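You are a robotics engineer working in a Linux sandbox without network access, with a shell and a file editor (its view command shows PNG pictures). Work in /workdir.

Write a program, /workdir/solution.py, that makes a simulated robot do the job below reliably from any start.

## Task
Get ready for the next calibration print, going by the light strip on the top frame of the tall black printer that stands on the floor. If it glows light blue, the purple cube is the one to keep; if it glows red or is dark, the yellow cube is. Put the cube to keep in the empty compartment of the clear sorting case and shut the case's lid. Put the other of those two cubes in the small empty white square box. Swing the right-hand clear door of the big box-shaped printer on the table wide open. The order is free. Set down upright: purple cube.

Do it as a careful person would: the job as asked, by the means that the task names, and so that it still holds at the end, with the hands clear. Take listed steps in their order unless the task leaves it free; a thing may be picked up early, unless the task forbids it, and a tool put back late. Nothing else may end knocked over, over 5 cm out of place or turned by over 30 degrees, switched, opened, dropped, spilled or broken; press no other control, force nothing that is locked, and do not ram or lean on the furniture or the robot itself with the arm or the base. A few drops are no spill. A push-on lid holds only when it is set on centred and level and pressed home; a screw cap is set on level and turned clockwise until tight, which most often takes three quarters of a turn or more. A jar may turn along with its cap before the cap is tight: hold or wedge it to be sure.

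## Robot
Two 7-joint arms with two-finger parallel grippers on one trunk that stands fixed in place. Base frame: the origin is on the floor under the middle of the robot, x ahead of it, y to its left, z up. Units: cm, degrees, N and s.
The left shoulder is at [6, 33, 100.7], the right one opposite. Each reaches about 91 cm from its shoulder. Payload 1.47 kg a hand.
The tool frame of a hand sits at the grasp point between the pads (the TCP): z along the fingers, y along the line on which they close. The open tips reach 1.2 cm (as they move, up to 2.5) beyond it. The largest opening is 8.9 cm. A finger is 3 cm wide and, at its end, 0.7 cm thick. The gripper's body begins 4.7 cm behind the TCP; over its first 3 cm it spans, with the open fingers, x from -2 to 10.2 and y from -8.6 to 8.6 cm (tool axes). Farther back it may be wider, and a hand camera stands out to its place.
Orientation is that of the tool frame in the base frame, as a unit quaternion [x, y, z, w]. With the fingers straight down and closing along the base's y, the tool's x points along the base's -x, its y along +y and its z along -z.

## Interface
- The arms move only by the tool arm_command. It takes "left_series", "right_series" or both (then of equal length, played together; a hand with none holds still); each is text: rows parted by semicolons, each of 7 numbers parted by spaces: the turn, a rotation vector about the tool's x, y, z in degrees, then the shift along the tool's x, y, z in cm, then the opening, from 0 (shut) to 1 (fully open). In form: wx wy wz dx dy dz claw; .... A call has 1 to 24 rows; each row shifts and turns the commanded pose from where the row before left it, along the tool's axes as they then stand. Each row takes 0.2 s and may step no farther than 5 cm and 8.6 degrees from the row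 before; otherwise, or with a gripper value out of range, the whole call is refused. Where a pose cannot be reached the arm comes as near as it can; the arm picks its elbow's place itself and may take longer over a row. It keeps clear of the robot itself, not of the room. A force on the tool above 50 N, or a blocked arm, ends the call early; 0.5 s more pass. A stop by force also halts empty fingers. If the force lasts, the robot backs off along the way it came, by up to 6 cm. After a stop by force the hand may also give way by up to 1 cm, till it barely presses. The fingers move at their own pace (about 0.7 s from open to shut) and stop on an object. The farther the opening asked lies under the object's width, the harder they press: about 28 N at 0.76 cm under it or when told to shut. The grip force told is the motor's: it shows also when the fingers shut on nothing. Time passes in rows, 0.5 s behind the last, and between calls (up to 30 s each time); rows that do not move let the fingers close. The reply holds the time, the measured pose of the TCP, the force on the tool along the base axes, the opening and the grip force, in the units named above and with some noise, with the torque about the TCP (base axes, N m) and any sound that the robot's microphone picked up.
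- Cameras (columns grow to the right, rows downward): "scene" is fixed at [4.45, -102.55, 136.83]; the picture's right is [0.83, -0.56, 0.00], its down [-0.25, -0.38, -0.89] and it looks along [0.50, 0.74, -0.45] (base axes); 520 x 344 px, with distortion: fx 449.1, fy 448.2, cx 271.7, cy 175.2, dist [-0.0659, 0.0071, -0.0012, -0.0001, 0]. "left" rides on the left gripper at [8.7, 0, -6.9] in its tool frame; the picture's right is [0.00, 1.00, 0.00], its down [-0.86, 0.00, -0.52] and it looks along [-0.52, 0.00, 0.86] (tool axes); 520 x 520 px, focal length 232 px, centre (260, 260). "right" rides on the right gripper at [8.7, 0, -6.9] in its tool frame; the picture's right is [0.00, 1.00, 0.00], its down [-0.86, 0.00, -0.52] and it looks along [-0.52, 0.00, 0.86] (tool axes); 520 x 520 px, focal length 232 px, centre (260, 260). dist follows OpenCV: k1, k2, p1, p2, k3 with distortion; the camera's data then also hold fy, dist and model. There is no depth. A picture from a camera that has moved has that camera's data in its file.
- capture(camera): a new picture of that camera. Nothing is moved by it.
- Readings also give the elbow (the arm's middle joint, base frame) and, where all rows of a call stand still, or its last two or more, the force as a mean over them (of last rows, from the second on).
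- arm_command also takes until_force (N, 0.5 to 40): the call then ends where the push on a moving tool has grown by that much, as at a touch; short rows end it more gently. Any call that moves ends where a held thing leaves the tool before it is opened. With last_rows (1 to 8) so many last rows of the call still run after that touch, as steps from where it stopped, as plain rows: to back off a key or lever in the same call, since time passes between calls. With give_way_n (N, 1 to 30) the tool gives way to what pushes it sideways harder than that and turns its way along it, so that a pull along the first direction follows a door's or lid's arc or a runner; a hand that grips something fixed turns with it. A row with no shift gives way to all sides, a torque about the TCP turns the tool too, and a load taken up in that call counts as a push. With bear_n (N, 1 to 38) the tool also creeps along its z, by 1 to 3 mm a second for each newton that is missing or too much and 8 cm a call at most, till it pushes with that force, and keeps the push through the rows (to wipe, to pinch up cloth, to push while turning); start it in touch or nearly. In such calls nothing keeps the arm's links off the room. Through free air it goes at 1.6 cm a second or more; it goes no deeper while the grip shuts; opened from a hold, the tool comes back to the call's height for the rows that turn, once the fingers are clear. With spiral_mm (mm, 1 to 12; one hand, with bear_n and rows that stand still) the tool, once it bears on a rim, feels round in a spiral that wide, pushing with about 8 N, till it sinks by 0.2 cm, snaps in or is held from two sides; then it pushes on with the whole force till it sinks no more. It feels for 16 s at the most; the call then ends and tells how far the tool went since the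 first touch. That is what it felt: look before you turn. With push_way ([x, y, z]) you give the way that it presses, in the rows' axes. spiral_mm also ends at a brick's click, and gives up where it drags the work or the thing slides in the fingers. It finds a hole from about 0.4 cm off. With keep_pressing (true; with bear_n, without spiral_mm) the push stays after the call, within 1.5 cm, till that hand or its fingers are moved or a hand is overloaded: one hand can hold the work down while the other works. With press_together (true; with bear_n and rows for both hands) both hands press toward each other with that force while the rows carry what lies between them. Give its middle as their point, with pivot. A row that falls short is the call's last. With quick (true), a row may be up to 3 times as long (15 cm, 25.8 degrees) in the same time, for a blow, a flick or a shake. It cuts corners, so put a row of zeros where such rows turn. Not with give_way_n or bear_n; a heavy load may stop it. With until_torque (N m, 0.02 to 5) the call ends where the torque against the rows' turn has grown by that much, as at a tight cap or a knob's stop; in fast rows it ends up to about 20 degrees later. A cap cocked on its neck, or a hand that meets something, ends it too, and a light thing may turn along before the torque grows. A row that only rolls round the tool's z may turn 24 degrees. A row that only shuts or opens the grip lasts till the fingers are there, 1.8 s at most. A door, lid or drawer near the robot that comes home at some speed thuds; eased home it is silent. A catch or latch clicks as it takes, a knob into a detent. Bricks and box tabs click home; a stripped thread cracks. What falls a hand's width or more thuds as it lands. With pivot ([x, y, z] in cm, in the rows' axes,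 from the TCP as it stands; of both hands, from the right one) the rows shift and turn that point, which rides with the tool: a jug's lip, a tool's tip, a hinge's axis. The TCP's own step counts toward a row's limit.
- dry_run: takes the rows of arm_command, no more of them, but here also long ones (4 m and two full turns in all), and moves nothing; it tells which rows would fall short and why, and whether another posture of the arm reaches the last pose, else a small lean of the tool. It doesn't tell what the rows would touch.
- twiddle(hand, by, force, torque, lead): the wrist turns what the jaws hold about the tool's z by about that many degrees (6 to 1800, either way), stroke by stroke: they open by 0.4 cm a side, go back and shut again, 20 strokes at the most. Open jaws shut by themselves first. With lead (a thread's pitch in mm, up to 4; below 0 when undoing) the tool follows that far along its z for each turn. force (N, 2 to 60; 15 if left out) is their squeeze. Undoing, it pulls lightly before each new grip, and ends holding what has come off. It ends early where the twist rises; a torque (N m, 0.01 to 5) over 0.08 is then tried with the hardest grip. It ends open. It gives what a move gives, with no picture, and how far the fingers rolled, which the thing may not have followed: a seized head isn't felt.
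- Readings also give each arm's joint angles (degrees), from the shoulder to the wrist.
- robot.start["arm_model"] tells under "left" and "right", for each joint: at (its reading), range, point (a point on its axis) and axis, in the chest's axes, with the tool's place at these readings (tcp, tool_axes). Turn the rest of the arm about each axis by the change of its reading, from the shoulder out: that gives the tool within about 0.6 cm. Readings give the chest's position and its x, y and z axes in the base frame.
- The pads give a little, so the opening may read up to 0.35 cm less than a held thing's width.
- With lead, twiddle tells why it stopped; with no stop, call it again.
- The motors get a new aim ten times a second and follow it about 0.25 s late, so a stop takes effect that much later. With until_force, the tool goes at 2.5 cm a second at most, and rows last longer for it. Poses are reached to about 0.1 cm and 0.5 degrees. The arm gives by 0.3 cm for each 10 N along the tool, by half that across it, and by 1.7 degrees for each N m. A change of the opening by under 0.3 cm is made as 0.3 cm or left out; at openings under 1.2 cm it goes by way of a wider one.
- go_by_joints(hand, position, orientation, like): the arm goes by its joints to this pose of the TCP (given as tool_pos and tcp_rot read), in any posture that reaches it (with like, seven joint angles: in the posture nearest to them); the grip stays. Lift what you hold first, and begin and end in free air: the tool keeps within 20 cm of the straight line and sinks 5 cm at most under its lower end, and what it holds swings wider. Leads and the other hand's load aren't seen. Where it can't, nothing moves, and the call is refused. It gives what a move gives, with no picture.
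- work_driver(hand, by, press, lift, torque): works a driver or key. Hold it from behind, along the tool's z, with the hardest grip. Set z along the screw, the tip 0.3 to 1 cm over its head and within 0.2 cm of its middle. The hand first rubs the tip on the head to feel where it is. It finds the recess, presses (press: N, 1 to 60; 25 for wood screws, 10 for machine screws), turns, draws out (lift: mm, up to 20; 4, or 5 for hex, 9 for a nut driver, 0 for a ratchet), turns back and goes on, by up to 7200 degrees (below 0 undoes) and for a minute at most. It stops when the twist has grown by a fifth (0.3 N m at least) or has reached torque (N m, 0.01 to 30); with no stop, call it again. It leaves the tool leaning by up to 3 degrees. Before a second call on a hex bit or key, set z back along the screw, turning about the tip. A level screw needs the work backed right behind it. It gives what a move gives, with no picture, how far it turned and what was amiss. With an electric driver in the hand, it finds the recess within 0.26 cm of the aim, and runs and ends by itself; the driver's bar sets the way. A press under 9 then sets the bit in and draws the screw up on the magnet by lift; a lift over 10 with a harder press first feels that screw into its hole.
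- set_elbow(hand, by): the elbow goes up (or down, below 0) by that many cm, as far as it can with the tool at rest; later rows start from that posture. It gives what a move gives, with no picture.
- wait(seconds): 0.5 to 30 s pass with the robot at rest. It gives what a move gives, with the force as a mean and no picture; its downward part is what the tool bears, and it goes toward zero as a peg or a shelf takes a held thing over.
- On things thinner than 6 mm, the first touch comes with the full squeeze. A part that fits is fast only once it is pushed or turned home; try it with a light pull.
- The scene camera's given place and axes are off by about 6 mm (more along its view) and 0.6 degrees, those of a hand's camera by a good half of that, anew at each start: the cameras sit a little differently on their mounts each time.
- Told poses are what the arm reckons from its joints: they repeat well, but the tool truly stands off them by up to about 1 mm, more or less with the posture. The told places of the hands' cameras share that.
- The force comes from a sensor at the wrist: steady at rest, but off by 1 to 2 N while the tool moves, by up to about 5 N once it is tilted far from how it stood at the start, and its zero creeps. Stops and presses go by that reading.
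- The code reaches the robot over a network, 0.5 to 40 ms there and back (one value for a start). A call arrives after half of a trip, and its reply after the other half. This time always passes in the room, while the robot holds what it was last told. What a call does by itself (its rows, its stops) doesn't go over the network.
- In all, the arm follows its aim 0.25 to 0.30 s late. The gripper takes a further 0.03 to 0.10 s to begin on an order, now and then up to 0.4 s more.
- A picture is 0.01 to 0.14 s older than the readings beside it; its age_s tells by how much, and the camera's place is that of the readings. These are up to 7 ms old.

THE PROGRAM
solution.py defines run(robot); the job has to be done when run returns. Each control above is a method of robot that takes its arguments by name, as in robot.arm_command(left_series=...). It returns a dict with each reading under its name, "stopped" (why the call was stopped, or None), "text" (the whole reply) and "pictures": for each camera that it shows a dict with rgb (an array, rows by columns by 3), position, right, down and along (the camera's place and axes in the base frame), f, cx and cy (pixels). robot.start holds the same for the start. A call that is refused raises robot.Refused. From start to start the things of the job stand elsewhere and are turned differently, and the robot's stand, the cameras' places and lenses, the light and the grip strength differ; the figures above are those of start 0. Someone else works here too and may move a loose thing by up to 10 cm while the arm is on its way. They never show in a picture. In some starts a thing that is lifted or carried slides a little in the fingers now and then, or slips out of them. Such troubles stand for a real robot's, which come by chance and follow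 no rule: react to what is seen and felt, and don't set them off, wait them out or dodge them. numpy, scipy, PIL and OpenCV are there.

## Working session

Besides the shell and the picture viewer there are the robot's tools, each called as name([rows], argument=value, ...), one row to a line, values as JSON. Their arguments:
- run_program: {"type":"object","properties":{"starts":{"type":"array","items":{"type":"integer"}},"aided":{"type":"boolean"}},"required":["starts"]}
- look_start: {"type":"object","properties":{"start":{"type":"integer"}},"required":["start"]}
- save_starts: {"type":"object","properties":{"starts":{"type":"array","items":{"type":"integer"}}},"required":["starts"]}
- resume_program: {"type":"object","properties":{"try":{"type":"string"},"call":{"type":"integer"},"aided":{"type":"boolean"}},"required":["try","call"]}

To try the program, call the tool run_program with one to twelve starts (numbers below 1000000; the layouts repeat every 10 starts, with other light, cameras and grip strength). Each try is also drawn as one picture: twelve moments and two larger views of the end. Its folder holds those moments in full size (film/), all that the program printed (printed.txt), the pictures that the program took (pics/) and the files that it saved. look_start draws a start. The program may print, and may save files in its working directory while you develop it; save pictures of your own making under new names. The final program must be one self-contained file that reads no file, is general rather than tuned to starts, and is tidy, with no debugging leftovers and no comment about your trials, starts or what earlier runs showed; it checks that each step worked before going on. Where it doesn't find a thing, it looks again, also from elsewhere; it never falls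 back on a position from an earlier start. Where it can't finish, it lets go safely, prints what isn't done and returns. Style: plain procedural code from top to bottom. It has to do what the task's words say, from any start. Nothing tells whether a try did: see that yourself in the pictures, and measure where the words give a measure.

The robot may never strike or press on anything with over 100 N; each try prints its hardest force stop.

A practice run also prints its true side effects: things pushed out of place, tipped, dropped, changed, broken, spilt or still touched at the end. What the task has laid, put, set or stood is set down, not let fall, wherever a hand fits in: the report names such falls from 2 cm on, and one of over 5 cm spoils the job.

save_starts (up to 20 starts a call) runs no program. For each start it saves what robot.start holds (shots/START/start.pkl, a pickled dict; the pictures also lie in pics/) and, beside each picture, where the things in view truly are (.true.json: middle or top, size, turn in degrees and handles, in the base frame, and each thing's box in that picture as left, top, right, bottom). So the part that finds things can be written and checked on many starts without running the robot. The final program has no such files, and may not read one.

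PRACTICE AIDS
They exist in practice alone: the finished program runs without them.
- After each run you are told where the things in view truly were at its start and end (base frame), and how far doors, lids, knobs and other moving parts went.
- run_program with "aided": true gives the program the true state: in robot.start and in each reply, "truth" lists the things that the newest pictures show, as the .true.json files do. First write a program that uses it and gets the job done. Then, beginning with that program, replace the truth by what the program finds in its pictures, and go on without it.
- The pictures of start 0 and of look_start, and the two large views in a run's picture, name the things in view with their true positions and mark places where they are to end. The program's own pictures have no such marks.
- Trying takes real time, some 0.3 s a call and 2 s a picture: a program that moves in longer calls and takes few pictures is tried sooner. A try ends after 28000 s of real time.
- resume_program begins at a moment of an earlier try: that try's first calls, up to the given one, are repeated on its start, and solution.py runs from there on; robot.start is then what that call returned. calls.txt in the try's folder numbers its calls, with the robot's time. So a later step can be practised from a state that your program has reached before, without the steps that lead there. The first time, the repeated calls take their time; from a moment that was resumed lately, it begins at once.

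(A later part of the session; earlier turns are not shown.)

```bash
cd /workdir && cat parts/57_things.py
```

```text
# ---------------------------------------------------------------- finding the things on the table

WORK_AREA = ((50, -76), (112, -19.9))                    # the table beside the box printer, in room coordinates
SEARCH_SPOTS = [(73, -39), (72, -32), (70, -47), (84, -34), (62, -38), (92, -40)]
HUES = {"purple": 62, "yellow": -82, "green": -143}      # directions in the plane of colour_ratios()
CLEAR_OUTLINE = 0.6                                      # a cube that matches less than this is partly hidden
COMPARTMENT_WIDTH = 4.96
COMPARTMENTS = np.arange(-1.5, 2) * COMPARTMENT_WIDTH
# Straight lines of a thing in its own frame: the axis that they lie across, where on it, and their two ends.
BOX_LINES = [(axis, side * (BOX_WIDTH / 2 - 0.15), -2.8, 2.8) for axis in (0, 1) for side in (-1, 1)]
CASE_LINES = ([(0, x, -9.4, 9.4) for x in (0.25, 12.45)]
              + [(1, k * COMPARTMENT_WIDTH, 0.8, 11.9) for k in range(-2, 3)])


def in_work_area(points):
    flat = to_room(points)[..., :2]
    return np.all((flat > WORK_AREA[0]) & (flat < WORK_AREA[1]), axis=-1)


def tint(view, name):
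    """How surely each pixel has the colour of one of the cubes, from 0 to 1."""
    red, blue = colour_ratios(view)
    along, across = np.tensordot(about_z(-HUES[name])[:2, :2], [red, blue], 1)
    return np.clip((along - 3 * np.maximum(abs(across) - 0.12 * along - 0.02, 0)) / 0.4, 0, 1).astype(np.float32)


def find_cube(view, name):
    """The pose of a cube, fitted by its outline to the best patch of its colour, or None."""
    colour = tint(view, name)
    gradient = slopes(colour, 0.8, 0.08)
    body = corners((-1, -1, 0), (1, 1, CUBE_SIZE + 0.1 * (name == "purple")))

    def outline(pose, height, scale=1.0):
        pixels = project(view, body @ about_z(pose[2]).T + [pose[0], pose[1], height])
        return pixels.mean(0) + scale * (silhouette(pixels) - pixels.mean(0))

    def match(pose, height):
        pixels = outline(pose, height)
        return (edge_strength(gradient, pixels) * unhidden(view, pixels)).mean()

    count, _, stats, middles = cv2.connectedComponentsWithStats(np.uint8((colour > 0.55) & (free_part(view) > 0)))
    found = []
    for area, middle in zip(stats[1:, cv2.CC_STAT_AREA], middles[1:]):
        spot = on_level(view, middle, TABLE_TOP + 1)[0]
        depth = (spot - view["eye"]) @ view["axes"][2]
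        if not (3 < depth < 60 and in_work_area(spot) and 0.3 < area * (depth / view["focal"][0] / CUBE_SIZE) ** 2 < 4):
            continue
        height = floor_at(spot)
        poses = [polish(lambda p: match(p, height), [*spot[:2], yaw], [0.4, 0.4, 12]) for yaw in (0, 30, 60)]
        pose = max(poses, key=lambda p: match(p, height))
        inside, outside = (sample(colour, outline(pose, height, scale)).mean() for scale in (0.6, 1.5))
        if match(pose, height) > 0.35 and inside - outside > 0.3:
            found.append((match(pose, height), tuple(pose)))
    if not found:
        return None
    score, pose = max(found)
    agrees = name in WORLD and np.linalg.norm(np.subtract(pose, WORLD[name])[:2]) < 2.5
    return WORLD[name] if score < CLEAR_OUTLINE and agrees and name != WORLD.get("moving") else pose


def floor_at(spot):
    """The height of what a cube at this spot stands on."""
    for name, low, high in (("box", (-BOX_WIDTH / 2,) * 2, (BOX_WIDTH / 2,) * 2),
                            ("case", (0, -CASE_LENGTH / 2), (CASE_DEPTH, CASE_LENGTH / 2))):
        if name in WORLD:
            origin, rot = thing_frame(name)
            local = ((spot - origin) @ rot)[:2]
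            if np.all((local > low) & (local < high)):
                return TABLE_TOP + CASE_FLOOR
    return TABLE_TOP


def plan_view(view, image, middle, rot, step, count):
    """A hand camera's image laid on the level plane through middle, with rows along the x of rot; NaN where unseen."""
    corner = middle - step * (count // 2) * (rot[:, 0] + rot[:, 1]) - view["eye"]
    lens = np.array([[view["focal"][0], 0, view["centre"][0]], [0, view["focal"][1], view["centre"][1]], [0, 0, 1]])
    mapping = lens @ view["axes"] @ np.c_[step * rot[:, 1], step * rot[:, 0], corner]
    laid = cv2.warpPerspective(image, mapping, (count, count), flags=cv2.INTER_LINEAR | cv2.WARP_INVERSE_MAP,
                               borderValue=np.nan)
    steps = np.arange(count)
    return np.where(mapping[2, 0] * steps + mapping[2, 1] * steps[:, None] + mapping[2, 2] > 1, laid, np.nan)


def seen_brightness(view):
    if "seen" not in view:
        view["seen"] = np.where(free_part(view) > 0, cv2.GaussianBlur(view["brightness"], (0, 0), 0.6), np.nan)
    return view["seen"]


def evidence(contrast, clear):
    """From -1 to 1, with contrasts well over clear counting alike, and 0 for what is unseen."""
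    return np.nan_to_num(np.tanh(contrast / clear))


def rim_evidence(laid, away):
    """The box's rim is a line that is brighter than both its sides."""
    return evidence(laid(BOX_HEIGHT, 0) - np.maximum(laid(BOX_HEIGHT, -0.45), laid(BOX_HEIGHT, 0.45)), 0.06)


def wall_evidence(laid, away):
    """A clear wall has a bright line along its top and its foot, and its face is darker than what lies round it."""
    top, foot = CASE_HEIGHT - 0.1, 0.15
    lines = [evidence(laid(height, 0) - (laid(height, -0.3) + laid(height, 0.3)) / 2, 0.03) for height in (top, foot)]
    round_it = np.where(away, laid(top, 0.15) + laid(foot, -0.15), laid(top, -0.15) + laid(foot, 0.15)) / 2
    return 0.3 * lines[0] + 0.2 * lines[1] + 0.5 * evidence(round_it - laid((top + foot) / 2, 0), 0.03)


def line_scores(view, lines, judge, middle, yaw, reach, step):
    """How well a thing's lines show for places up to reach from middle. Returns the scores and the places."""
    margin = int(max(abs(end) for line in lines for end in line[1:]) / step) + 2
    half, rot = int(reach / step), about_z(yaw)
    count = 2 * (half + margin) + 1
    offsets = (np.arange(count) - count // 2) * step
    sums = []
    for axis in (0, 1):
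        def laid(height, aside):
            return plan_view(view, seen_brightness(view), middle + height * UP + aside * rot[:, axis], rot, step, count)

        shown = judge(laid, np.expand_dims(offsets > (view["eye"] - middle) @ rot[:, axis], 1 - axis))
        sums.append(np.cumsum(shown.T if axis else shown, axis=1))
    total, span = 0, np.arange(-half, half + 1) + count // 2
    for axis, at, first, last in lines:
        row, share = divmod(at / step, 1)
        part = sums[axis][:, span + round(last / step)] - sums[axis][:, span + round(first / step)]
        part = (1 - share) * part[span + int(row)] + share * part[span + int(row) + 1]
        total = total + (part.T if axis else part)
    x, y = grid(offsets[span], offsets[span])
    return total.ravel() * step / sum(last - first for _, _, first, last in lines), middle + np.c_[x, y] @ rot.T[:2]


def line_points(lines, count):
    return np.array([(at, along, 0) if axis == 0 else (along, at, 0)
                     for axis, at, first, last in lines for along in np.linspace(first, last, count)])


def fit_lines(view, lines, judge, pose, reach, step, turns, stiffness=0.0):
    """The best pose for a thing's lines round a given pose, with its score. stiffness holds it to that pose."""
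    middle, best = np.array([*pose[:2], TABLE_TOP]), (-np.inf, pose)
    for turned in turns:
        scores, places = line_scores(view, lines, judge, middle, pose[2] + turned, reach, step)
        scores -= stiffness * (((places - middle) ** 2).sum(1) + (turned / 6) ** 2)
        ends = line_points(lines, 2) @ about_z(pose[2] + turned).T
        top = np.argsort(-scores)[:3000]
        for k in top[in_work_area(places[top, None] + ends).all(1)][:1]:
            best = max(best, (scores[k], (*places[k, :2], pose[2] + turned)))
    return best


def share_in_sight(view, points):
    return unhidden(view, project(view, points)).mean()


def sight_spot(view):
    """Where a hand's camera is aimed at the table."""
    return on_level(view, project(view, view["eye"] + 10 * view["tool"][1] @ CAMERA_SIGHT), TABLE_TOP)[0]


def find_box(view):
    """The pose of the white box, where it was last seen or anywhere else in the picture, or None."""
    if "box" in WORLD:
        score, pose = fit_lines(view, BOX_LINES, rim_evidence, WORLD["box"], 1.2, 0.1, np.arange(-6, 6.1), 0.02)
        if score > 0.3:
            return pose
    anywhere = (*in_room([*np.mean(WORK_AREA, axis=0), 0])[:2], 0)
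    pose = fit_lines(view, BOX_LINES, rim_evidence, anywhere, 36, 0.25, np.arange(0, 90, 6))[1]
    score, pose = fit_lines(view, BOX_LINES, rim_evidence, pose, 0.6, 0.1, np.arange(-4, 4.1))
    return pose if score > 0.45 else None


def compartments(view, pose):
    """For each compartment of the case: how much of its floor is seen, and how much of that is covered by parts."""
    step, count, rot = 0.1, 201, about_z(pose[2])
    middle = [*pose[:2], TABLE_TOP] + rot @ [CASE_DEPTH / 2, 0, CASE_FLOOR + 0.3]
    laid = plan_view(view, seen_brightness(view), middle, rot, step, count)
    seen = np.isfinite(laid)
    laid = np.where(seen, laid, np.median(laid[seen]) if seen.any() else 0)
    contrast = laid - cv2.medianBlur(np.uint8(laid * 44 + 0.5), 61) / 44
    _, patch, stats, _ = cv2.connectedComponentsWithStats(np.uint8(contrast > 0.2))
    glare = (stats[:, [cv2.CC_STAT_WIDTH, cv2.CC_STAT_HEIGHT]].max(1) * step > 2.2)[patch] & (patch > 0)
    seen &= cv2.dilate(np.uint8(glare), np.ones((5, 5), np.uint8)) == 0
    x, y = np.meshgrid(*2 * [(np.arange(count) - count // 2) * step], indexing="ij")
    contrast -= np.median((contrast * seen)[abs(x[:, 0]) < 5], axis=0)   # takes out the dividers
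    covered = seen & ((contrast < -0.15) | (contrast > 0.25))
    floors = [(abs(x) < 5) & (abs(y - middle) < 2) for middle in COMPARTMENTS]
    return (np.array([seen[floor].mean() for floor in floors]),
            np.array([covered[floor].sum() / (seen[floor].sum() + 1) for floor in floors]))


def empty_compartment(view, pose):
    """The middle of the one empty compartment along the hinge, or None if the picture doesn't show that plainly."""
    seen, covered = compartments(view, pose)
    first, second = np.argsort(covered)[:2]
    return COMPARTMENTS[first] if seen[first] > 0.55 and covered[second] > 0.025 + 2 * covered[first] else None


def track_case(view, least=(0.27, 0.12)):
    """The pose of the case if its walls show, both ways, about where they were last seen; or None."""
    pose = fit_lines(view, CASE_LINES, wall_evidence, WORLD["case"], 1.0, 0.1, np.arange(-2, 2.1, 0.5), 0.1)[1]
    scores = [fit_lines(view, [line for line in CASE_LINES if line[0] == axis], wall_evidence, pose, 0, 0.1, [0])[0]
              for axis in (0, 1)]
    return pose if np.all(np.greater(scores, least)) else None


def find_case(view):
    """The pose of the case, open toward the table's front, anywhere in a picture from above; or None."""
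    facing = (*sight_spot(view)[:2], WORLD["room"][2] + 180)
    x, y, yaw = fit_lines(view, CASE_LINES, wall_evidence, facing, 26, 0.25, np.arange(-75, 76, 2.5))[1]
    aside = about_z(yaw)[:2, 1] * COMPARTMENT_WIDTH
    fits = [fit_lines(view, CASE_LINES, wall_evidence, (*((x, y) + k * aside), yaw), 1.6, 0.1, np.arange(-2, 2.1, 0.5))
            for k in (-1, 0, 1)]
    score, pose = max(fits)
    return pose if score > 0.27 else None


def note_things(view, from_above=False):
    """Bring WORLD up to date with a hand camera's picture. Returns the names of the things found in it."""
    case = find_case(view) if from_above else track_case(view)
    if case and "compartment" not in WORLD:
        empty = empty_compartment(view, case)
        WORLD.update({} if empty is None else {"compartment": empty})
    found = {"case": case if "compartment" in WORLD else None, "box": find_box(view)}
    WORLD.update({name: pose for name, pose in found.items() if pose})
    found.update({name: find_cube(view, name) for name in HUES if not (view["holding"] and name == WORLD["moving"])})
    WORLD.update({name: pose for name, pose in found.items() if pose})
    return {name for name, pose in found.items() if pose}


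def search(robot, names, hands=HANDS):
    """Look down at the table from one place after another until all the named things have been seen."""
    missing = set(names)
    for k, spot in enumerate(SEARCH_SPOTS * 2):
        known = [name for name in sorted(missing) if name in WORLD]
        target = in_room([*spot, TABLE_TOP])
        if known and k % 3 == 0:
            origin, rot = thing_frame(known[0])
            target = origin + rot[:, 0] * CASE_DEPTH / 2 * (known[0] == "case")
        toward_eye = about_z(WORLD["room"][2]) @ [-0.35, -0.1 if to_room(target)[1] > -45 else 0.1, 1]
        try:
            missing -= note_things(look(robot, hands if k < 4 else HANDS, target, toward_eye, (28, 38)), from_above=True)
        except Unreachable:
            continue
        if not missing:
            return
    raise Trouble(f"could not find: {', '.join(sorted(missing))}")


def survey(robot):
    """Move the farther arm out of the way and find the things on the table."""
    spot = in_room([*SEARCH_SPOTS[0], TABLE_TOP])
    worth = [viewpoint(hand, spot, about_z(WORLD["room"][2]) @ [-0.35, -0.1, 1], (28, 38), 15)[1] for hand in HANDS]
    near = int(np.argmax(worth))
    park(robot, HANDS[1 - near])
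    search(robot, ("case", "box", "purple", "yellow"), [HANDS[near]])


# ---------------------------------------------------------------- the light strip

STRIP_ENDS = np.array([[17.7, -58.0, 91.5], [9.1, -71.9, 91.5]])   # in room coordinates


def strip_colour(view):
    """What the strip shows in a picture: light blue, red or dark; None if the frame that bears it isn't in sight."""
    height, share = grid(np.arange(-1.6, 1.61, 0.1), np.linspace(0.1, 0.9, 60))
    points = STRIP_ENDS[0] + share[:, None] * (STRIP_ENDS[1] - STRIP_ENDS[0]) + height[:, None] * UP
    pixels = project(view, in_room(points)).reshape(-1, 60, 2)
    red, green, blue = (sample(view["rgb"][..., k].astype(np.float32), pixels) for k in range(3))
    glows = {"light blue": (np.minimum(green, blue) > 130) & (red < 0.87 * np.minimum(green, blue)),
             "red": (red > 110) & (np.maximum(green, blue) < 0.75 * red)}
    for colour, lit in glows.items():
        if cv2.dilate(np.uint8(lit), np.ones((5, 1), np.uint8)).mean(1).max() > 0.85:   # the logo is much shorter
            return colour
    frame = (np.maximum(red, np.maximum(green, blue)) < 110) & unhidden(view, pixels)
    return "dark" if frame[4:24].mean() > 0.7 else None


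def read_strip(robot):
    """Look at the strip. It only counts as dark once it has looked so from two places."""
    colours = []
    for aside in (0, 25, -25, 10, -10):
        toward_eye = about_z(WORLD["room"][2] + aside) @ [-0.8, 0.5, 0.6]
        try:
            colours.append(strip_colour(look(robot, HANDS, in_room(STRIP_ENDS.mean(0)), toward_eye, (25, 35))))
        except Unreachable:
            continue
        if colours[-1] in ("light blue", "red") or colours.count("dark") == 2:
            WORLD["strip"] = colours[-1]
            return
    raise Trouble("the light strip could not be seen")


# ---------------------------------------------------------------- the door's handle

def handle_scores(view, angles):
    """How plainly both sides of the handle's bar show in a picture, for each door angle."""
    angle, outward = grid(angles, np.arange(-0.6, 0.61, 0.1))
    origin, rot = door_frame(angle)
    bars = origin + rot @ HANDLE + rot[..., 1] * outward[:, None]
    across = unit(np.cross(bars - view["eye"], UP)) * HANDLE_WIDTH / 2
    gradient, sides = slopes(view["brightness"], 1.2, 0.012), []
    for side in (across, -across):
        pixels = project(view, (bars + side)[:, None] + np.linspace(-6, 6, 32)[:, None] * UP)
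        strength = edge_strength(gradient, pixels) * unhidden(view, pixels)
        sides.append(abs(strength.reshape(-1, 4, 8).mean(2)).mean(1))
    return np.sqrt(sides[0] * sides[1]).reshape(len(angles), -1).max(1)


def door_as_thought(view):
    """Whether the handle shows where it should. If it plainly shows elsewhere, the door's angle is corrected."""
    angles = np.arange(0, DOOR_STOP + 0.1, 0.25)
    scores = handle_scores(view, angles)
    if scores[abs(angles - WORLD["door"]) < 4].max() > 0.35 or scores.max() < 0.6:
        return True
    WORLD["door"] = angles[scores.argmax()]
    return False
```

```bash
cd /workdir && cat parts/60_cubes.py parts/65_carry.py
```

```text
# ---------------------------------------------------------------- planning a cube's move

CUBE_OPENING = 3.4     # round a cube before it is gripped
TIP_LIFT = 0.4         # from the cube's foot up to the pads' lowest corner
HOVER = 4.5            # from the table up to the foot of a carried cube
TILTS = np.arange(0, 61, 5)


def tip_pose(corner, heading, tilt, flipped, opening):
    """The tool pose that puts the lowest corner of the fingertips at a point."""
    rot = pointing(heading, tilt, flipped)
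    return corner - rotate(pointing(heading, tilt), [PAD_WIDTH / 2, 0, tip_reach(opening)]), rot


def grip_pose(foot, heading, tilt, flipped):
    """The tool pose for a cube that stands at foot, with the part of the pads that dips into the case centred on it."""
    lean, dip = np.radians(tilt), CASE_HEIGHT - CASE_FLOOR - TIP_LIFT
    behind, ahead = dip * np.tan(lean), np.minimum(PAD_WIDTH * np.cos(lean), dip / np.tan(lean + 1e-6))
    corner = foot + about_z(heading)[..., 0] * ((behind - ahead) / 2)[..., None] + TIP_LIFT * UP
    return tip_pose(corner, heading, tilt, flipped, CUBE_SIZE)


def set_down_choices(target):
    """Where a cube's foot may be put for a target, the tool's heading there, and a cost for each choice."""
    if target == "case":
        origin, rot = thing_frame("case")
        depth, side = grid((7.5, 8.5, 9.5), (-90, 90))
        spots = np.c_[depth, np.full(len(depth), WORLD["compartment"]), np.full(len(depth), CASE_FLOOR)]
        return origin + spots @ rot.T, WORLD["case"][2] + side, 0.5 * (9.5 - depth)
    if target == "box":
        heading, ahead = grid(np.arange(0, 360, 15), (-0.7, 0, 0.8, 1.6))
        spots = about_z(heading)[..., 0] * ahead[:, None] + BOX_FLOOR * UP
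        return thing_frame("box")[0] + spots, heading, 0.1 * abs(ahead)
    x, y, heading = grid(np.arange(56, 75, 3), np.arange(-42, -27, 3), np.arange(0, 360, 90))
    spots = in_room(np.c_[x, y, np.full(len(x), TABLE_TOP)])
    room = np.min([block_gap(spots[None] + UP, np.zeros(len(x)), *shape)[0] for name, shape in obstacles().items()
                   if name not in ("table", WORLD["moving"])], axis=0)
    best = np.argsort(0.1 * x - np.minimum(room, 7))[:32]
    return spots[best], heading[best] + WORLD["room"][2], -0.1 * room[best]


def cube_scenes(target):
    """Arguments for clearance() while the cube is taken, carried and set down."""
    common = {"without": (WORLD["moving"],), "close": True}
    return ({**common, "opening": CUBE_OPENING, "touching": ("table", "case") if lies_in_case(WORLD["moving"]) else ("table",)},
            {**common, "opening": CUBE_SIZE},
            {**common, "opening": CUBE_SIZE + 0.8, "touching": ("table", "case") if target == "case" else ("table",)})


def carry_pose(way, share):
    """The tool pose at a share of the way from above the cube's old place to above its new one."""
    share = np.asarray(share, float)
    s = share[..., None]
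    foot = (1 - s) * way["start"] + s * way["end"] + 4 * s * (1 - s) * way["bend"]
    foot[..., 2] = TABLE_TOP + HOVER
    return grip_pose(foot, way["heading"] + way["spin"] * share ** way["lag"], way["tilt"], way["flipped"])


def best_carry(hand, q, grips, target, lifted, trials):
    """Try random ways to the target, each from one of the postures q with its grip (start, heading, tilt, flipped).

    Returns the best way with its score, or None.
    """
    taking, carrying, setting = cube_scenes(target)
    spots, headings, costs = set_down_choices(target)
    kinds, kind = np.unique(np.c_[grips["tilt"], grips["flipped"]], axis=0, return_inverse=True)
    k, choice = (a.astype(int) for a in grid(range(len(kinds)), range(len(spots))))
    there, index = postures(hand, *grip_pose(spots[choice], headings[choice], *kinds[k].T), step=15)
    pick = some(len(there), 9000)
    usable = np.zeros(len(k), bool)
    if len(pick):
        usable[index[pick][clearance(hand, there[pick], **setting) > LEAST_GAP]] = True
    start, choice = np.nonzero(usable.reshape(len(kinds), -1)[kind.ravel()])
    if not len(start):
        return None
    spin = wrap(headings[choice] - grips["heading"][start])
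    weight = np.exp(-abs(spin) / (60 if target == "box" else 200) - 3 * grips["cost"][start] - costs[choice])
    pick = RNG.choice(len(start), trials, p=weight / weight.sum())
    start, choice, spin = start[pick], choice[pick], spin[pick]
    spin -= 360 * np.sign(spin) * (RNG.uniform(60, 300, trials) < abs(spin))
    way = {name: values[start] for name, values in grips.items()}
    end = spots[choice] - about_z(headings[choice])[..., 0] * way["back"][:, None] * (0.2 if target == "case" else 1)
    way.update(end=end, spin=spin, lag=RNG.choice([1, 1, 1.7], trials),
               bend=RNG.normal(0, 3, (trials, 3)) * [1, 1, 0] * RNG.integers(2, size=(trials, 1)))
    low, rot = grip_pose(way["end"], way["heading"] + spin, way["tilt"], way["flipped"])
    steps = [(*carry_pose(way, np.full(trials, s)), carrying if s or lifted else taking) for s in np.linspace(0, 1, 15)]
    steps += [(low + rise * UP, rot, setting) for rise in (2.8, 1.4, 0)]
    trail, gaps = rehearse(hand, q[start], steps, LEAST_GAP)
    score = (np.minimum(gaps.min(0), GOOD_GAP) + 0.2 * np.minimum(gaps, GOOD_GAP + 2).mean(0) - way["cost"] - costs[choice]
             - 0.002 * abs(spin) - 0.03 * np.linalg.norm(way["bend"], axis=1))
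    best = score.argmax()
    if not np.isfinite(score[best]):
        return None
    return {"score": score[best], "gaps": gaps[:, best], "hand": hand, "target": target, "above": trail[0, best],
            **{name: values[best] for name, values in way.items()}}


def plan_transfer(target):
    """Choose the hand, the grip and the way for the cube that is to be moved. Returns None if there is none."""
    foot = cube_foot(WORLD["moving"])
    skew, back, heading, tilt, flipped = grid((0, -10, 10), (0, 0.4, 0.8), np.arange(0, 360, 90), TILTS, (0, 1))
    heading += WORLD[WORLD["moving"]][2] + skew
    start = foot - about_z(heading)[..., 0] * back[:, None]
    costs = 0.05 * abs(skew) + 0.5 * back + tilt * (0.02 if target == "case" else 0.008)
    ways = []
    for hand in HANDS:
        q, index = postures(hand, *grip_pose(start, heading, tilt, flipped), step=10)
        if not len(q):
            continue
        pick = np.argsort(costs[index] * (skew[index] != 0) + back[index] + RNG.uniform(0, 2, len(q)))[:14000]
        q, index = q[pick], index[pick]
        gap = np.minimum(clearance(hand, q, **cube_scenes(target)[0]), 1.0 + 0.25 * slack(q))
        q, index, gap = (a[gap > LEAST_GAP] for a in (q, index, gap))
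        if len(q):
            cost = GOOD_GAP - merit(hand, q, gap, GOOD_GAP) + costs[index]
            grips = {"start": start[index], "heading": heading[index], "tilt": tilt[index], "flipped": flipped[index],
                     "back": back[index], "skew": skew[index], "cost": 0.5 * cost}
            ways.append(best_carry(hand, q, grips, target, False, 1500))
    return max(filter(None, ways), key=lambda way: way["score"], default=None)


def heading_now(way):
    jaws = hand_pose(way["hand"])[1][:, 1] * (-1 if way["flipped"] else 1)
    return np.degrees(np.arctan2(jaws[1], jaws[0])) - 90


def foot_under(way):
    """Where the foot of a cube would be that the hand holds as planned."""
    return hand_pose(way["hand"])[0] - grip_pose(np.zeros(3), heading_now(way), way["tilt"], way["flipped"])[0]


def replan_carry(way, target):
    """A way to the target for the cube in the hand, from where the hand is now."""
    grip = {"start": foot_under(way), "heading": heading_now(way), "cost": 0.0,
            **{name: way[name] for name in ("tilt", "flipped", "back")}}
    grips = {name: np.array([value]) for name, value in grip.items()}
    return best_carry(way["hand"], joints(way["hand"])[None], grips, target, True, 400)


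# ---------------------------------------------------------------- moving a cube

def holds_cube(hand):
    return CUBE_SIZE - 0.5 < NOW[hand + "_opening"] < CUBE_SIZE + 0.7 and NOW[hand + "_gripper_force"] > 5


def lower(robot, hand, pos, rot, opening, beyond=0.0):
    """Go down gently to a pose and a little beyond, until something is touched. Returns the height left over."""
    if not move(robot, hand, pos + 1.8 * UP, rot, opening, step=0.3, until_force=4)["stopped"]:
        move(robot, hand, pos - beyond * UP, rot, opening, step=0.12, until_force=2.5)
    return hand_pose(hand)[0][2] - pos[2]


def rise(robot, hand, height, opening):
    pos, rot = hand_pose(hand)
    return move(robot, hand, pos + height * UP, rot, opening, step=0.6)


def shift_of(name, before):
    """How a thing has moved since it was last seen: a shift in the base frame and a turn."""
    change = np.subtract(WORLD[name], before)
    return np.array([*change[:2], 0]), wrap(change[2], 360 if name == "case" else 90)


def take_cube(robot, way):
    """Go over the cube, look at it again, grip and lift it. Returns whether it is in the hand."""
    hand, name = way["hand"], WORLD["moving"]
    travel(robot, hand, way["above"], close=True)
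    set_opening(robot, hand, CUBE_OPENING)
    before = WORLD[name]
    if name not in note_things(picture(robot, hand)):
        return False
    shift, turned = shift_of(name, before)
    pos, rot = grip_pose(way["start"] + shift, way["heading"] + turned, way["tilt"], way["flipped"])
    path = pos + np.linspace(HOVER, 0, 4)[:, None] * UP, [rot] * 4
    if np.linalg.norm(shift) > 1.2 or abs(turned) > 10 or path_gap(hand, *path, **cube_scenes("table")[0]) < ALARM_GAP:
        return False
    move(robot, hand, pos + HOVER * UP, rot, CUBE_OPENING)
    left_over = lower(robot, hand, pos, rot, CUBE_OPENING)
    if left_over < 0.5:
        set_opening(robot, hand, 0)
    if left_over < 0.5 and holds_cube(hand):
        rise(robot, hand, HOVER - left_over, 0)
        return holds_cube(hand)
    set_opening(robot, hand, CUBE_OPENING)
    rise(robot, hand, HOVER - left_over, CUBE_OPENING)
    return False


def sees_target(view, target):
    """Whether a picture from over the box or the case shows it, and the compartment still empty."""
    if target not in note_things(view):
        return False
    return target == "box" or compartments(view, WORLD["case"])[1][COMPARTMENTS == WORLD["compartment"]][0] < 0.03


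def carry_cube(robot, way, trusted):
    """Carry the cube in the hand to its target, look at that again, and set the cube down.

    If the target doesn't show and its place isn't trusted, the cube is set on the table and False is returned.
    """
    hand, name, target, found = way["hand"], WORLD["moving"], way["target"], True
    for attempt in range(7):
        way = attempt < 4 and found and replan_carry(way, target) or replan_carry(way, "table")
        if way is None:
            raise Trouble(f"no clear way to carry the {name} cube")
        target = way["target"]
        length = np.linalg.norm(way["end"] - way["start"]) + 2 * np.linalg.norm(way["bend"])
        shares = np.linspace(0, 1, 2 + int(way["lag"] * max(length / 1.2, abs(way["spin"]) / 5)))[1:]
        lead(robot, hand, *carry_pose(way, shares), 0, cube_scenes(target)[1])
        pos, rot = grip_pose(way["end"], way["heading"] + way["spin"], way["tilt"], way["flipped"])
        WORLD[name] = (*foot_under(way)[:2], WORLD[name][2])
        if not holds_cube(hand):
            return found
        if np.linalg.norm(hand_pose(hand)[0][:2] - pos[:2]) > 1:
            continue
        if target != "table":
            before = WORLD[target]
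            found = sees_target(picture(robot, hand), target) or trusted
            shift, turned = shift_of(target, before)
            if not found or np.linalg.norm(shift) > 0.8 or abs(turned) > (4 if target == "case" else 15):
                continue
            spin = about_z(turned if target == "case" else 0)
            pos, rot = thing_frame(target)[0] + spin @ (pos + shift - thing_frame(target)[0]), spin @ rot
        drop = TABLE_TOP + HOVER - way["end"][2]
        if path_gap(hand, pos + np.linspace(drop, 0, 4)[:, None] * UP, [rot] * 4, **cube_scenes(target)[2]) < ALARM_GAP:
            continue
        move(robot, hand, pos + drop * UP, rot, 0)
        left_over = lower(robot, hand, pos, rot, 0, beyond=0.5)
        opening = 0 if left_over > 1.5 and holds_cube(hand) else CUBE_SIZE + 0.8
        if opening:
            set_opening(robot, hand, opening)
        rise(robot, hand, drop - left_over, opening)
        if opening:
            return found
    raise Trouble(f"found no place to set the {name} cube down")


def is_placed(name, target):
    if target == "case":
        x, y, _ = case_coordinates(name)
        return 1 < x < CASE_DEPTH - 1 and abs(y - WORLD["compartment"]) < 1.8
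    origin, rot = thing_frame("box")
    return abs((thing_frame(name)[0] - origin) @ rot).max() < BOX_WIDTH / 2 - 0.8


def put_cube(robot, name, target):
    """Put a cube in the case or the box, and see that it is there."""
    WORLD["moving"], trusted = name, False
    for _ in range(12):
        if is_placed(name, target):
            return
        way = plan_transfer(target) or plan_transfer("table")
        if way is None:
            raise Trouble(f"the {name} cube can't be reached")
        found = not take_cube(robot, way) or carry_cube(robot, way, trusted)
        set_opening(robot, way["hand"], CUBE_OPENING + 1)
        if name not in note_things(picture(robot, way["hand"])):
            search(robot, [name])
        if not found:
            before = WORLD[target]
            search(robot, [target])
            trusted = np.linalg.norm(shift_of(target, before)[0]) < 0.8
    raise Trouble(f"the {name} cube would not go in the {target}")
```

```bash
cd /workdir && cat parts/70_lid.py parts/80_door.py parts/90_run.py parts/dev.py mk.sh
```

```text
# ---------------------------------------------------------------- the lid

LID_REACH = 11.5    # from the hinge to where the fingertips bear on the lid
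LID_PRESS = 10.0    # the lid is pushed by its arc down to this angle, and from there straight down
PUSHING_LID = {"opening": 0, "close": True, "without": ("lid", "purple", "yellow"), "touching": ("case",)}


def lid_pose(push, angle, back=0.0):
    """The pose of the shut fingers with their lower corner on the lid's arc, or drawn back from there."""
    origin, rot = lid_frame(angle)
    corner = origin + LID_REACH * rot[..., 0] + np.asarray(push["side"])[..., None] * rot[..., 1]
    pos, tool = tip_pose(corner, WORLD["case"][2] + 180 + push["swivel"], push["tilt"], push["flipped"], 0)
    return pos - back * tool[..., 2], tool


def plan_lid_push():
    """Choose how to hook the shut fingers over the lid's upper edge and draw it forward and down."""
    names = ("start", "side", "swivel", "tilt", "flipped")
    pushes = dict(zip(names, grid(WORLD["lid"] + np.array([12, 16, 20, 25]), np.arange(-7, 7.1, 1.75), (-20, 0, 20),
                                  np.arange(5, 46, 5), (0, 1))))
    free = {"opening": 0, "close": True}
    plans = []
    for hand in HANDS:
        q, index = postures(hand, *lid_pose(pushes, pushes["start"]), step=12)
        pick = some(len(q), 15000)
        if not len(pick):
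            continue
        q, index = q[pick], index[pick]
        gap = clearance(hand, q, **free)
        cost = 0.06 * abs(pushes["side"]) + 0.015 * abs(pushes["swivel"]) + 0.01 * abs(pushes["tilt"] - 20)
        pick = np.argsort(cost[index] - merit(hand, q, gap) + RNG.uniform(0, 0.5, len(q)))[:800]
        q, push, cost = q[pick], {name: values[index[pick]] for name, values in pushes.items()}, cost[index[pick]]
        trail, entry = rehearse(hand, q, [(*lid_pose(push, push["start"], back), free) for back in (0, 1.5, 3, 5)])
        arc = rehearse(hand, q, [(*lid_pose(push, share * push["start"]), PUSHING_LID) for share in np.linspace(1, 0, 13)])[1]
        gap = np.minimum(entry.min(0), arc.min(0))
        score = np.where(gap > LEAST_GAP, merit(hand, q, gap) - cost, -np.inf)
        best = score.argmax()
        if np.isfinite(score[best]):
            plans.append({"score": score[best], "gap": gap[best], "hand": hand, "outside": trail[-1, best],
                          **{name: values[best] for name, values in push.items()}})
    return max(plans, key=lambda plan: plan["score"], default=None)


def press_lid(robot, push):
    """Press the lowered lid home. Returns the height at which it then bears, over that of a shut lid."""
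    hand, (pos, rot), clicks = push["hand"], lid_pose(push, 0.0), NOW["clicks"]
    for depth, force in ((0.4, 3), (0.2, 20), (0.6, 30), (1.0, 38)):
        touched = move(robot, hand, pos - depth * UP, rot, 0, step=0.08, until_force=force)["stopped"]
        height = hand_pose(hand)[0][2] - pos[2]
        if NOW["clicks"] > clicks or (force == 3 and (height < 0.3 or not touched)):
            break
    return height


def shut_lid(robot):
    """Draw the lid down and press it until it clicks."""
    felt_shut, searched = 0, False
    for _ in range(5):
        push = plan_lid_push()
        if push is None:
            raise Trouble("the lid can't be reached")
        hand, clicks = push["hand"], NOW["clicks"]
        leave(robot, hand, close=True)
        set_opening(robot, hand, 0)
        travel(robot, hand, push["outside"], close=True)
        if not searched and not track_case(picture(robot, hand), least=(0.05, 0.05)):
            search(robot, ["case"])
            searched = True
            continue
        angles, reached = np.linspace(push["start"], LID_PRESS, 41), 0
        if not move(robot, hand, *lid_pose(push, angles[0]), 0, step=0.4, until_force=3)["stopped"]:
            reached = lead(robot, hand, *lid_pose(push, angles[1:]), 0, PUSHING_LID, until_force=10)
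        WORLD["lid"] = min(WORLD["lid"], angles[reached]) if angles[reached] > 45 else LID_OPEN
        if reached == len(angles) - 1:
            height = press_lid(robot, push)
            felt_shut += -0.1 < height < 0.35
            if felt_shut == 2 or (NOW["clicks"] > clicks and height < 0.45):
                WORLD["lid"] = 0.0
        pos, rot = hand_pose(hand)
        move(robot, hand, pos + 2 * UP - 2 * rot[:, 2], rot, 0, step=0.5)
        if WORLD["lid"] == 0:
            return
        search(robot, ["case"])
    raise Trouble("the lid would not click shut")


# ---------------------------------------------------------------- the door

DOOR_GOAL = DOOR_STOP - 4
HANDLE_OPENING, HANDLE_WIDTH = 5.0, 1.8
HANDLE_DEPTH = 1.5                       # from the fingertips back to the bar's middle
DOOR_YIELD = np.array([0, 0.01, 0.01])   # cm given for each N felt: along the swing, along the door, upward


def handle_pose(grip, angle, back=0.0):
    """The tool pose that holds the door's handle at a door angle, or one drawn back from there."""
    origin, rot = door_frame(angle)
    tool = rot @ pointing(grip["swivel"], grip["tilt"], grip["flipped"])
    bar = origin + rot @ HANDLE + np.asarray(grip["rise"])[..., None] * UP
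    return bar - tool[..., 2] * (tip_reach(HANDLE_WIDTH) - HANDLE_DEPTH + back), tool


def door_step(grip, angle, back=None):
    """A step for rehearse(): the handle held, or the open hand drawn back from it. The other arm is taken to be away."""
    scene = {"opening": HANDLE_WIDTH if back is None else HANDLE_OPENING, "close": True, "touching": ("handle",),
             "instead": door_blocks(angle), "without": ("other arm",)}
    return (*handle_pose(grip, angle, back or 0.0), scene)


def plan_pull():
    """Choose the hand and the grip that take the door farthest open in one go."""
    grips = dict(zip(("swivel", "tilt", "flipped", "rise"),
                     grid(np.arange(-50, 51, 10), np.arange(40, 141, 10), (0, 1), (-1.5, 0, 1.5))))
    angles, plans = np.linspace(WORLD["door"], DOOR_GOAL, 2 + int(abs(DOOR_GOAL - WORLD["door"]) / 6)), []
    for hand in HANDS:
        q, index = postures(hand, *handle_pose(grips, angles[0]), step=12)
        pick = some(len(q), 12000)
        if not len(pick):
            continue
        pick = pick[clearance(hand, q[pick], **door_step(grips, angles[0], 0)[2]) > LEAST_GAP + 0.3]
        pick = pick[some(len(pick), 4000)]
        q, grip = q[pick], {name: values[index[pick]] for name, values in grips.items()}
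        trail, gaps = rehearse(hand, q, [door_step(grip, angle) for angle in angles], LEAST_GAP + 0.3)
        last = np.maximum(np.isfinite(gaps).sum(0) - 1, 0)
        worth = (merit(hand, q, gaps.min(0, where=np.isfinite(gaps), initial=9))
                 - 0.015 * abs(grip["swivel"]) - 0.01 * abs(grip["tilt"] - 90))
        best = np.argsort(-angles[last] / 8 - worth)[:60]
        shaken = np.repeat(best, 8)
        steps = [door_step({name: values[shaken] for name, values in grip.items()}, angle) for angle in angles]
        reached = np.isfinite(rehearse(hand, q[shaken], steps, LEAST_GAP, jitter=1.5)[1]).sum(0).reshape(-1, 8).mean(1)
        for k, count in zip(best, reached):
            one = {name: values[k] for name, values in grip.items()}
            entry, way_back = (rehearse(hand, trail[n, k][None], [door_step(one, angles[n], back) for back in (0, 2, 4)])
                               for n in (0, last[k]))
            if last[k] > 0 and min(entry[1].min(), way_back[1].min()) > LEAST_GAP:
                plans.append({"score": worth[k] + 0.75 * min(count, last[k] + 1), "hand": hand,
                              "outside": entry[0][-1, 0], "end": angles[last[k]], **one})
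    return max(plans, key=lambda plan: plan["score"], default=None)


def holds_handle(hand):
    return abs(NOW[hand + "_opening"] - HANDLE_WIDTH) < 0.5


def felt_door_angle(grip):
    """The door's angle, going by the place of the hand that holds it."""
    now, shut = (pos - WORLD["hinge"] for pos in (hand_pose(grip["hand"])[0], handle_pose(grip, 0.0)[0]))
    return wrap(np.degrees(np.arctan2(now[1], now[0]) - np.arctan2(shut[1], shut[0])))


def pull_door(robot, grip):
    """Grip the handle and lead it round the hinge, giving way to what the wrist feels. Ends with the hand drawn back."""
    hand = grip["hand"]
    set_opening(robot, hand, HANDLE_OPENING)
    blocked = move(robot, hand, *handle_pose(grip, WORLD["door"]), HANDLE_OPENING, step=0.4, until_force=5)["stopped"]
    unloaded = np.array(NOW[hand + "_contact_force"]) @ door_frame(WORLD["door"])[1]
    if not blocked:
        order(robot, "arm_command", **{hand + "_series": "; ".join(["0 0 0 0 0 0 0"] * 6)}, give_way_n=4)
    start = WORLD["door"]
    while not blocked and holds_handle(hand) and start < DOOR_GOAL:
        angles = np.linspace(start, min(start + np.clip(2 * start, 2, 7), DOOR_GOAL), 5)
        ahead = [door_step(grip, angle) for angle in angles[2::2]] + [door_step(grip, angles[-1], back) for back in (2, 4)]
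        if rehearse(hand, joints(hand)[None], ahead)[1].min() < LEAST_GAP - 0.1:
            break
        places, rots = map(np.array, zip(*[handle_pose(grip, angle) for angle in angles]))
        frames = door_frame(angles)[1]
        push = np.array(NOW[hand + "_contact_force"]) @ frames[0] - unloaded
        offset = (hand_pose(hand)[0] - places[0]) @ frames[0] * [0, 1, 1] + DOOR_YIELD * push
        blocked = run_poses(robot, hand, (places + frames @ offset)[1:], rots[1:], 0)["stopped"]
        start = angles[-1]
        if holds_handle(hand):
            WORLD["door"] = felt_door_angle(grip)
    set_opening(robot, hand, HANDLE_OPENING)
    pos, rot = hand_pose(hand)
    move(robot, hand, pos - 4 * rot[:, 2], rot, HANDLE_OPENING, step=0.5, until_force=8)


def open_door(robot):
    """Swing the door open, in as many pulls as the arms' reach calls for."""
    for _ in range(8):
        grip = plan_pull()
        if grip is None:
            break
        hand = grip["hand"]
        park(robot, HANDS[1 - HANDS.index(hand)])
        leave(robot, hand, close=True)
        set_opening(robot, hand, HANDLE_OPENING)
        travel(robot, hand, grip["outside"], close=True)
        if not door_as_thought(picture(robot, hand)):
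            continue
        pull_door(robot, grip)
        stayed = door_as_thought(picture(robot, hand))
        leave(robot, hand, close=True)
        if stayed and WORLD["door"] > DOOR_GOAL - 6:
            return
    raise Trouble(f"the door stands at about {WORLD['door']:.0f} degrees")


# ---------------------------------------------------------------- the job

def let_go(robot):
    """Set down what a hand still holds, open the fingers and draw the hands out of narrow places."""
    for hand in HANDS:
        try:
            pos, rot = hand_pose(hand)
            if holds_cube(hand) and pos[2] < TABLE_TOP + 12:
                move(robot, hand, pos - 8 * UP, rot, 0, step=0.2, until_force=3)
            if NOW[hand + "_gripper_force"] > 5:
                set_opening(robot, hand, NOW[hand + "_opening"] + 1.5)
            leave(robot, hand, close=True)
        except Trouble as why:
            print(f"The {hand} hand may not be clear: {why}")


def attempt(robot, step, *arguments):
    """Run one step of the job. Returns why it failed, or None."""
    try:
        step(robot, *arguments)
    except Trouble as why:
        let_go(robot)
        return str(why)
    return None


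def sort_cubes(robot):
    """Put both cubes away and shut the case. Returns what is left undone, with the reasons."""
    why = attempt(robot, read_strip) or attempt(robot, survey)
    if why:
        return [f"the cubes and the lid: {why}"]
    keep, other = ("purple", "yellow") if WORLD["strip"] == "light blue" else ("yellow", "purple")
    print(f"The light strip is {WORLD['strip']}, so the {keep} cube is the one to keep.")
    failed = {}
    for name, target in 2 * [(other, "box"), (keep, "case")]:
        failed[name] = attempt(robot, put_cube, name, target)
    undone = [f"putting the {name} cube away: {why}" for name, why in failed.items() if why]
    why = "the cube to keep is not in the case" if failed[keep] else attempt(robot, shut_lid)
    return undone + [f"shutting the lid: {why}"] * bool(why)


def run(robot):
    NOW.update(robot.start, clicks=0)
    WORLD.update(door=0.0, lid=LID_OPEN)
    why = attempt(robot, find_room)
    if why:
        print(f"Nothing is done: {why}")
        return
    undone = sort_cubes(robot)
    why = attempt(robot, open_door)
    for text in undone + [f"opening the door: {why}"] * bool(why):
        print(f"Not done: {text}")
    if not undone and not why:
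        print("The job is done.")
import time as _time, pickle as _pk
np.set_printoptions(precision=2,suppress=True,linewidth=170)
_print=print
def print(*a):
    t=' '.join(map(str,a))
    with open('log.txt','a') as f: f.write(t+'\n')
    if not t.startswith((' ','>>')): _print(t)
_order=order
def order(robot,control,**a):
    h=a.get('hand') or ('left' if 'left_series' in a else 'right')
    r=_order(robot,control,**a)
    x=''
    if control=='go_by_joints': x='err %.1f gap %.1f'%(abs(joints(h)-a['like']).max(),clearance(h,joints(h))[0])
    if control=='arm_command': x='rows %d %s'%(a[h+'_series'].count(';')+1,{k:v for k,v in a.items() if 'series' not in k} or '')
    extra=[l for l in r['text'].split('\n') if not any(l.startswith(k) for k in('time','left_','right_','chest','left joints','right joints'))]
    print('  t=%.1f'%NOW['time'],control[:3],h[0],np.array(NOW[h+'_tool_pos']),' '.join('%d'%v for v in joints(h)),'F',NOW[h+'_contact_force'],'o',NOW[h+'_opening'],'g',NOW[h+'_gripper_force'],x,(r['stopped'] or '')[11:85],[e for e in extra if e and not e.startswith(('stopped','hardest','stops so'))] or '')
    st=r['stopped'] or ''
    if st and 'as much as was asked' not in st or 'leant' in r['text']: _print('STOP t=%.0f'%NOW['time'],st[:110])
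    return r
def why_gap(hand,q,opening=None,without=(),touching=(),close=False,instead=None):
    opening = NOW[hand + "_opening"] if opening is None else opening
    m,r,l=arm_balls(hand,q,opening);out=[]
    credit=close*np.interp(l,[6,7,8,9],[0,.8,1.5,1.7])
    for name,b in {**obstacles(),**(instead or {})}.items():
        if name in without: continue
        g=block_gap(m,r,*b)[0];use=(l>(1 if name in STAND else 0))&((l<9)|(name not in touching))
        k=np.where(use,g+credit,99).argmin();out.append((round(float(g[k]+credit[k]),1),name,'L%d'%l[k],'raw %.1f'%g[k]))
    return sorted(out)[:3]
_LOG=[]
def picture(robot,camera):
    import sys
    r=robot.capture(camera=camera);p=r['pictures'][camera]
    d={'shot':p,'camera':camera,'truth':r.get('truth'),'now':{k:v for k,v in NOW.items() if k not in('pictures','truth','arm_model')},
       'world':{k:v for k,v in WORLD.items() if 'views' not in k},'who':[f.f_code.co_name for f in (sys._getframe(1),sys._getframe(2))]}
    v=as_view(p,camera);v['truth']=r.get('truth')
    d['errors']={k:m['error'] for k,m in MOUNTS.items()}
    _LOG.append(1)
    if type(robot).__name__!='Fake': _pk.dump(d,open('shot%02d.pkl'%len(_LOG),'wb'))
    print('  picture',len(_LOG),camera,d['who'])
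    return v
def _traced(f):
    def g(*a,**k):
        t=_time.process_time();r=f(*a,**k)
        x={k:(np.round(v,2) if not isinstance(v,str) else v) for k,v in r.items() if k not in('above','outside','final','gaps','bend')} if isinstance(r,dict) else r
        if isinstance(r,dict) and 'gaps' in r: x['gap']=r['gaps'].min().round(2)
        print('>>',f.__name__,[b for b in a if isinstance(b,str)],str(x).replace('np.float64','').replace('array',''),'%.1fs'%(_time.process_time()-t));return r
    return g
for _n in ('plan_transfer','replan_carry','plan_lid_push','plan_pull','attempt','locate_room','press_lid','take_cube','pull_door'): globals()[_n]=_traced(globals()[_n])
def _true(view):
    out={}
    for t in view.get('truth') or []:
        n=t['name']
        if n=='test cube':
            n='purple' if t['size'][2]>2.05 else 'green' if np.hypot(*(to_room(t['centre'])[:2]-(72,-28)))<1.2 else 'yellow'
            out[n]=(*t['centre'][:2],t['yaw'],t['centre'][2],t['tilt'])
        if n=='mould box': out['box']=(*t['centre'][:2],t['yaw'])
        if n=='sorting case lid': out['case']=(*t['pivot'][:2],np.degrees(np.arctan2(t['axis'][1],t['axis'][0]))+90)
    return out
_note=note_things
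def note_things(view,from_above=False):
    old=dict(WORLD);seen=_note(view,from_above);T=_true(view);x=[]
    for n in sorted(seen):
        e=np.hypot(*np.subtract(WORLD[n],T[n][:3])[:2]) if n in T else -1
        x.append('%s %s'%(n,np.array(WORLD[n]))+(' e%.2f'%e if n in T else ''))
        if e>0.7: print('ERROR t=%.0f'%NOW['time'],n,'%.1f'%e)
        if n in old and np.hypot(*np.subtract(old[n],WORLD[n])[:2])>1.5 and n!=WORLD.get('moving'): print('MOVED t=%.0f'%NOW['time'],n,np.array(old[n]),np.array(WORLD[n]))
    print('   seen',' | '.join(x))
    if view['holding'] and WORLD['moving'] in T:
        t=T[WORLD['moving']];pos,rot=view['tool'];print('   held',(np.array([t[0],t[1],t[3]])-pos)@rot,'tilt',t[4])
    return seen
_search=search
def search(robot,names,hands=HANDS):
    if len(names)<4: print('SEARCH t=%.0f'%NOW['time'],names)
    return _search(robot,names,hands)
for _n in ('track_case','door_as_thought','carry_cube','strip_colour'): globals()[_n]=_traced(globals()[_n])
cat parts/[1-9]*.py parts/dev.py "$@" > solution.py
```

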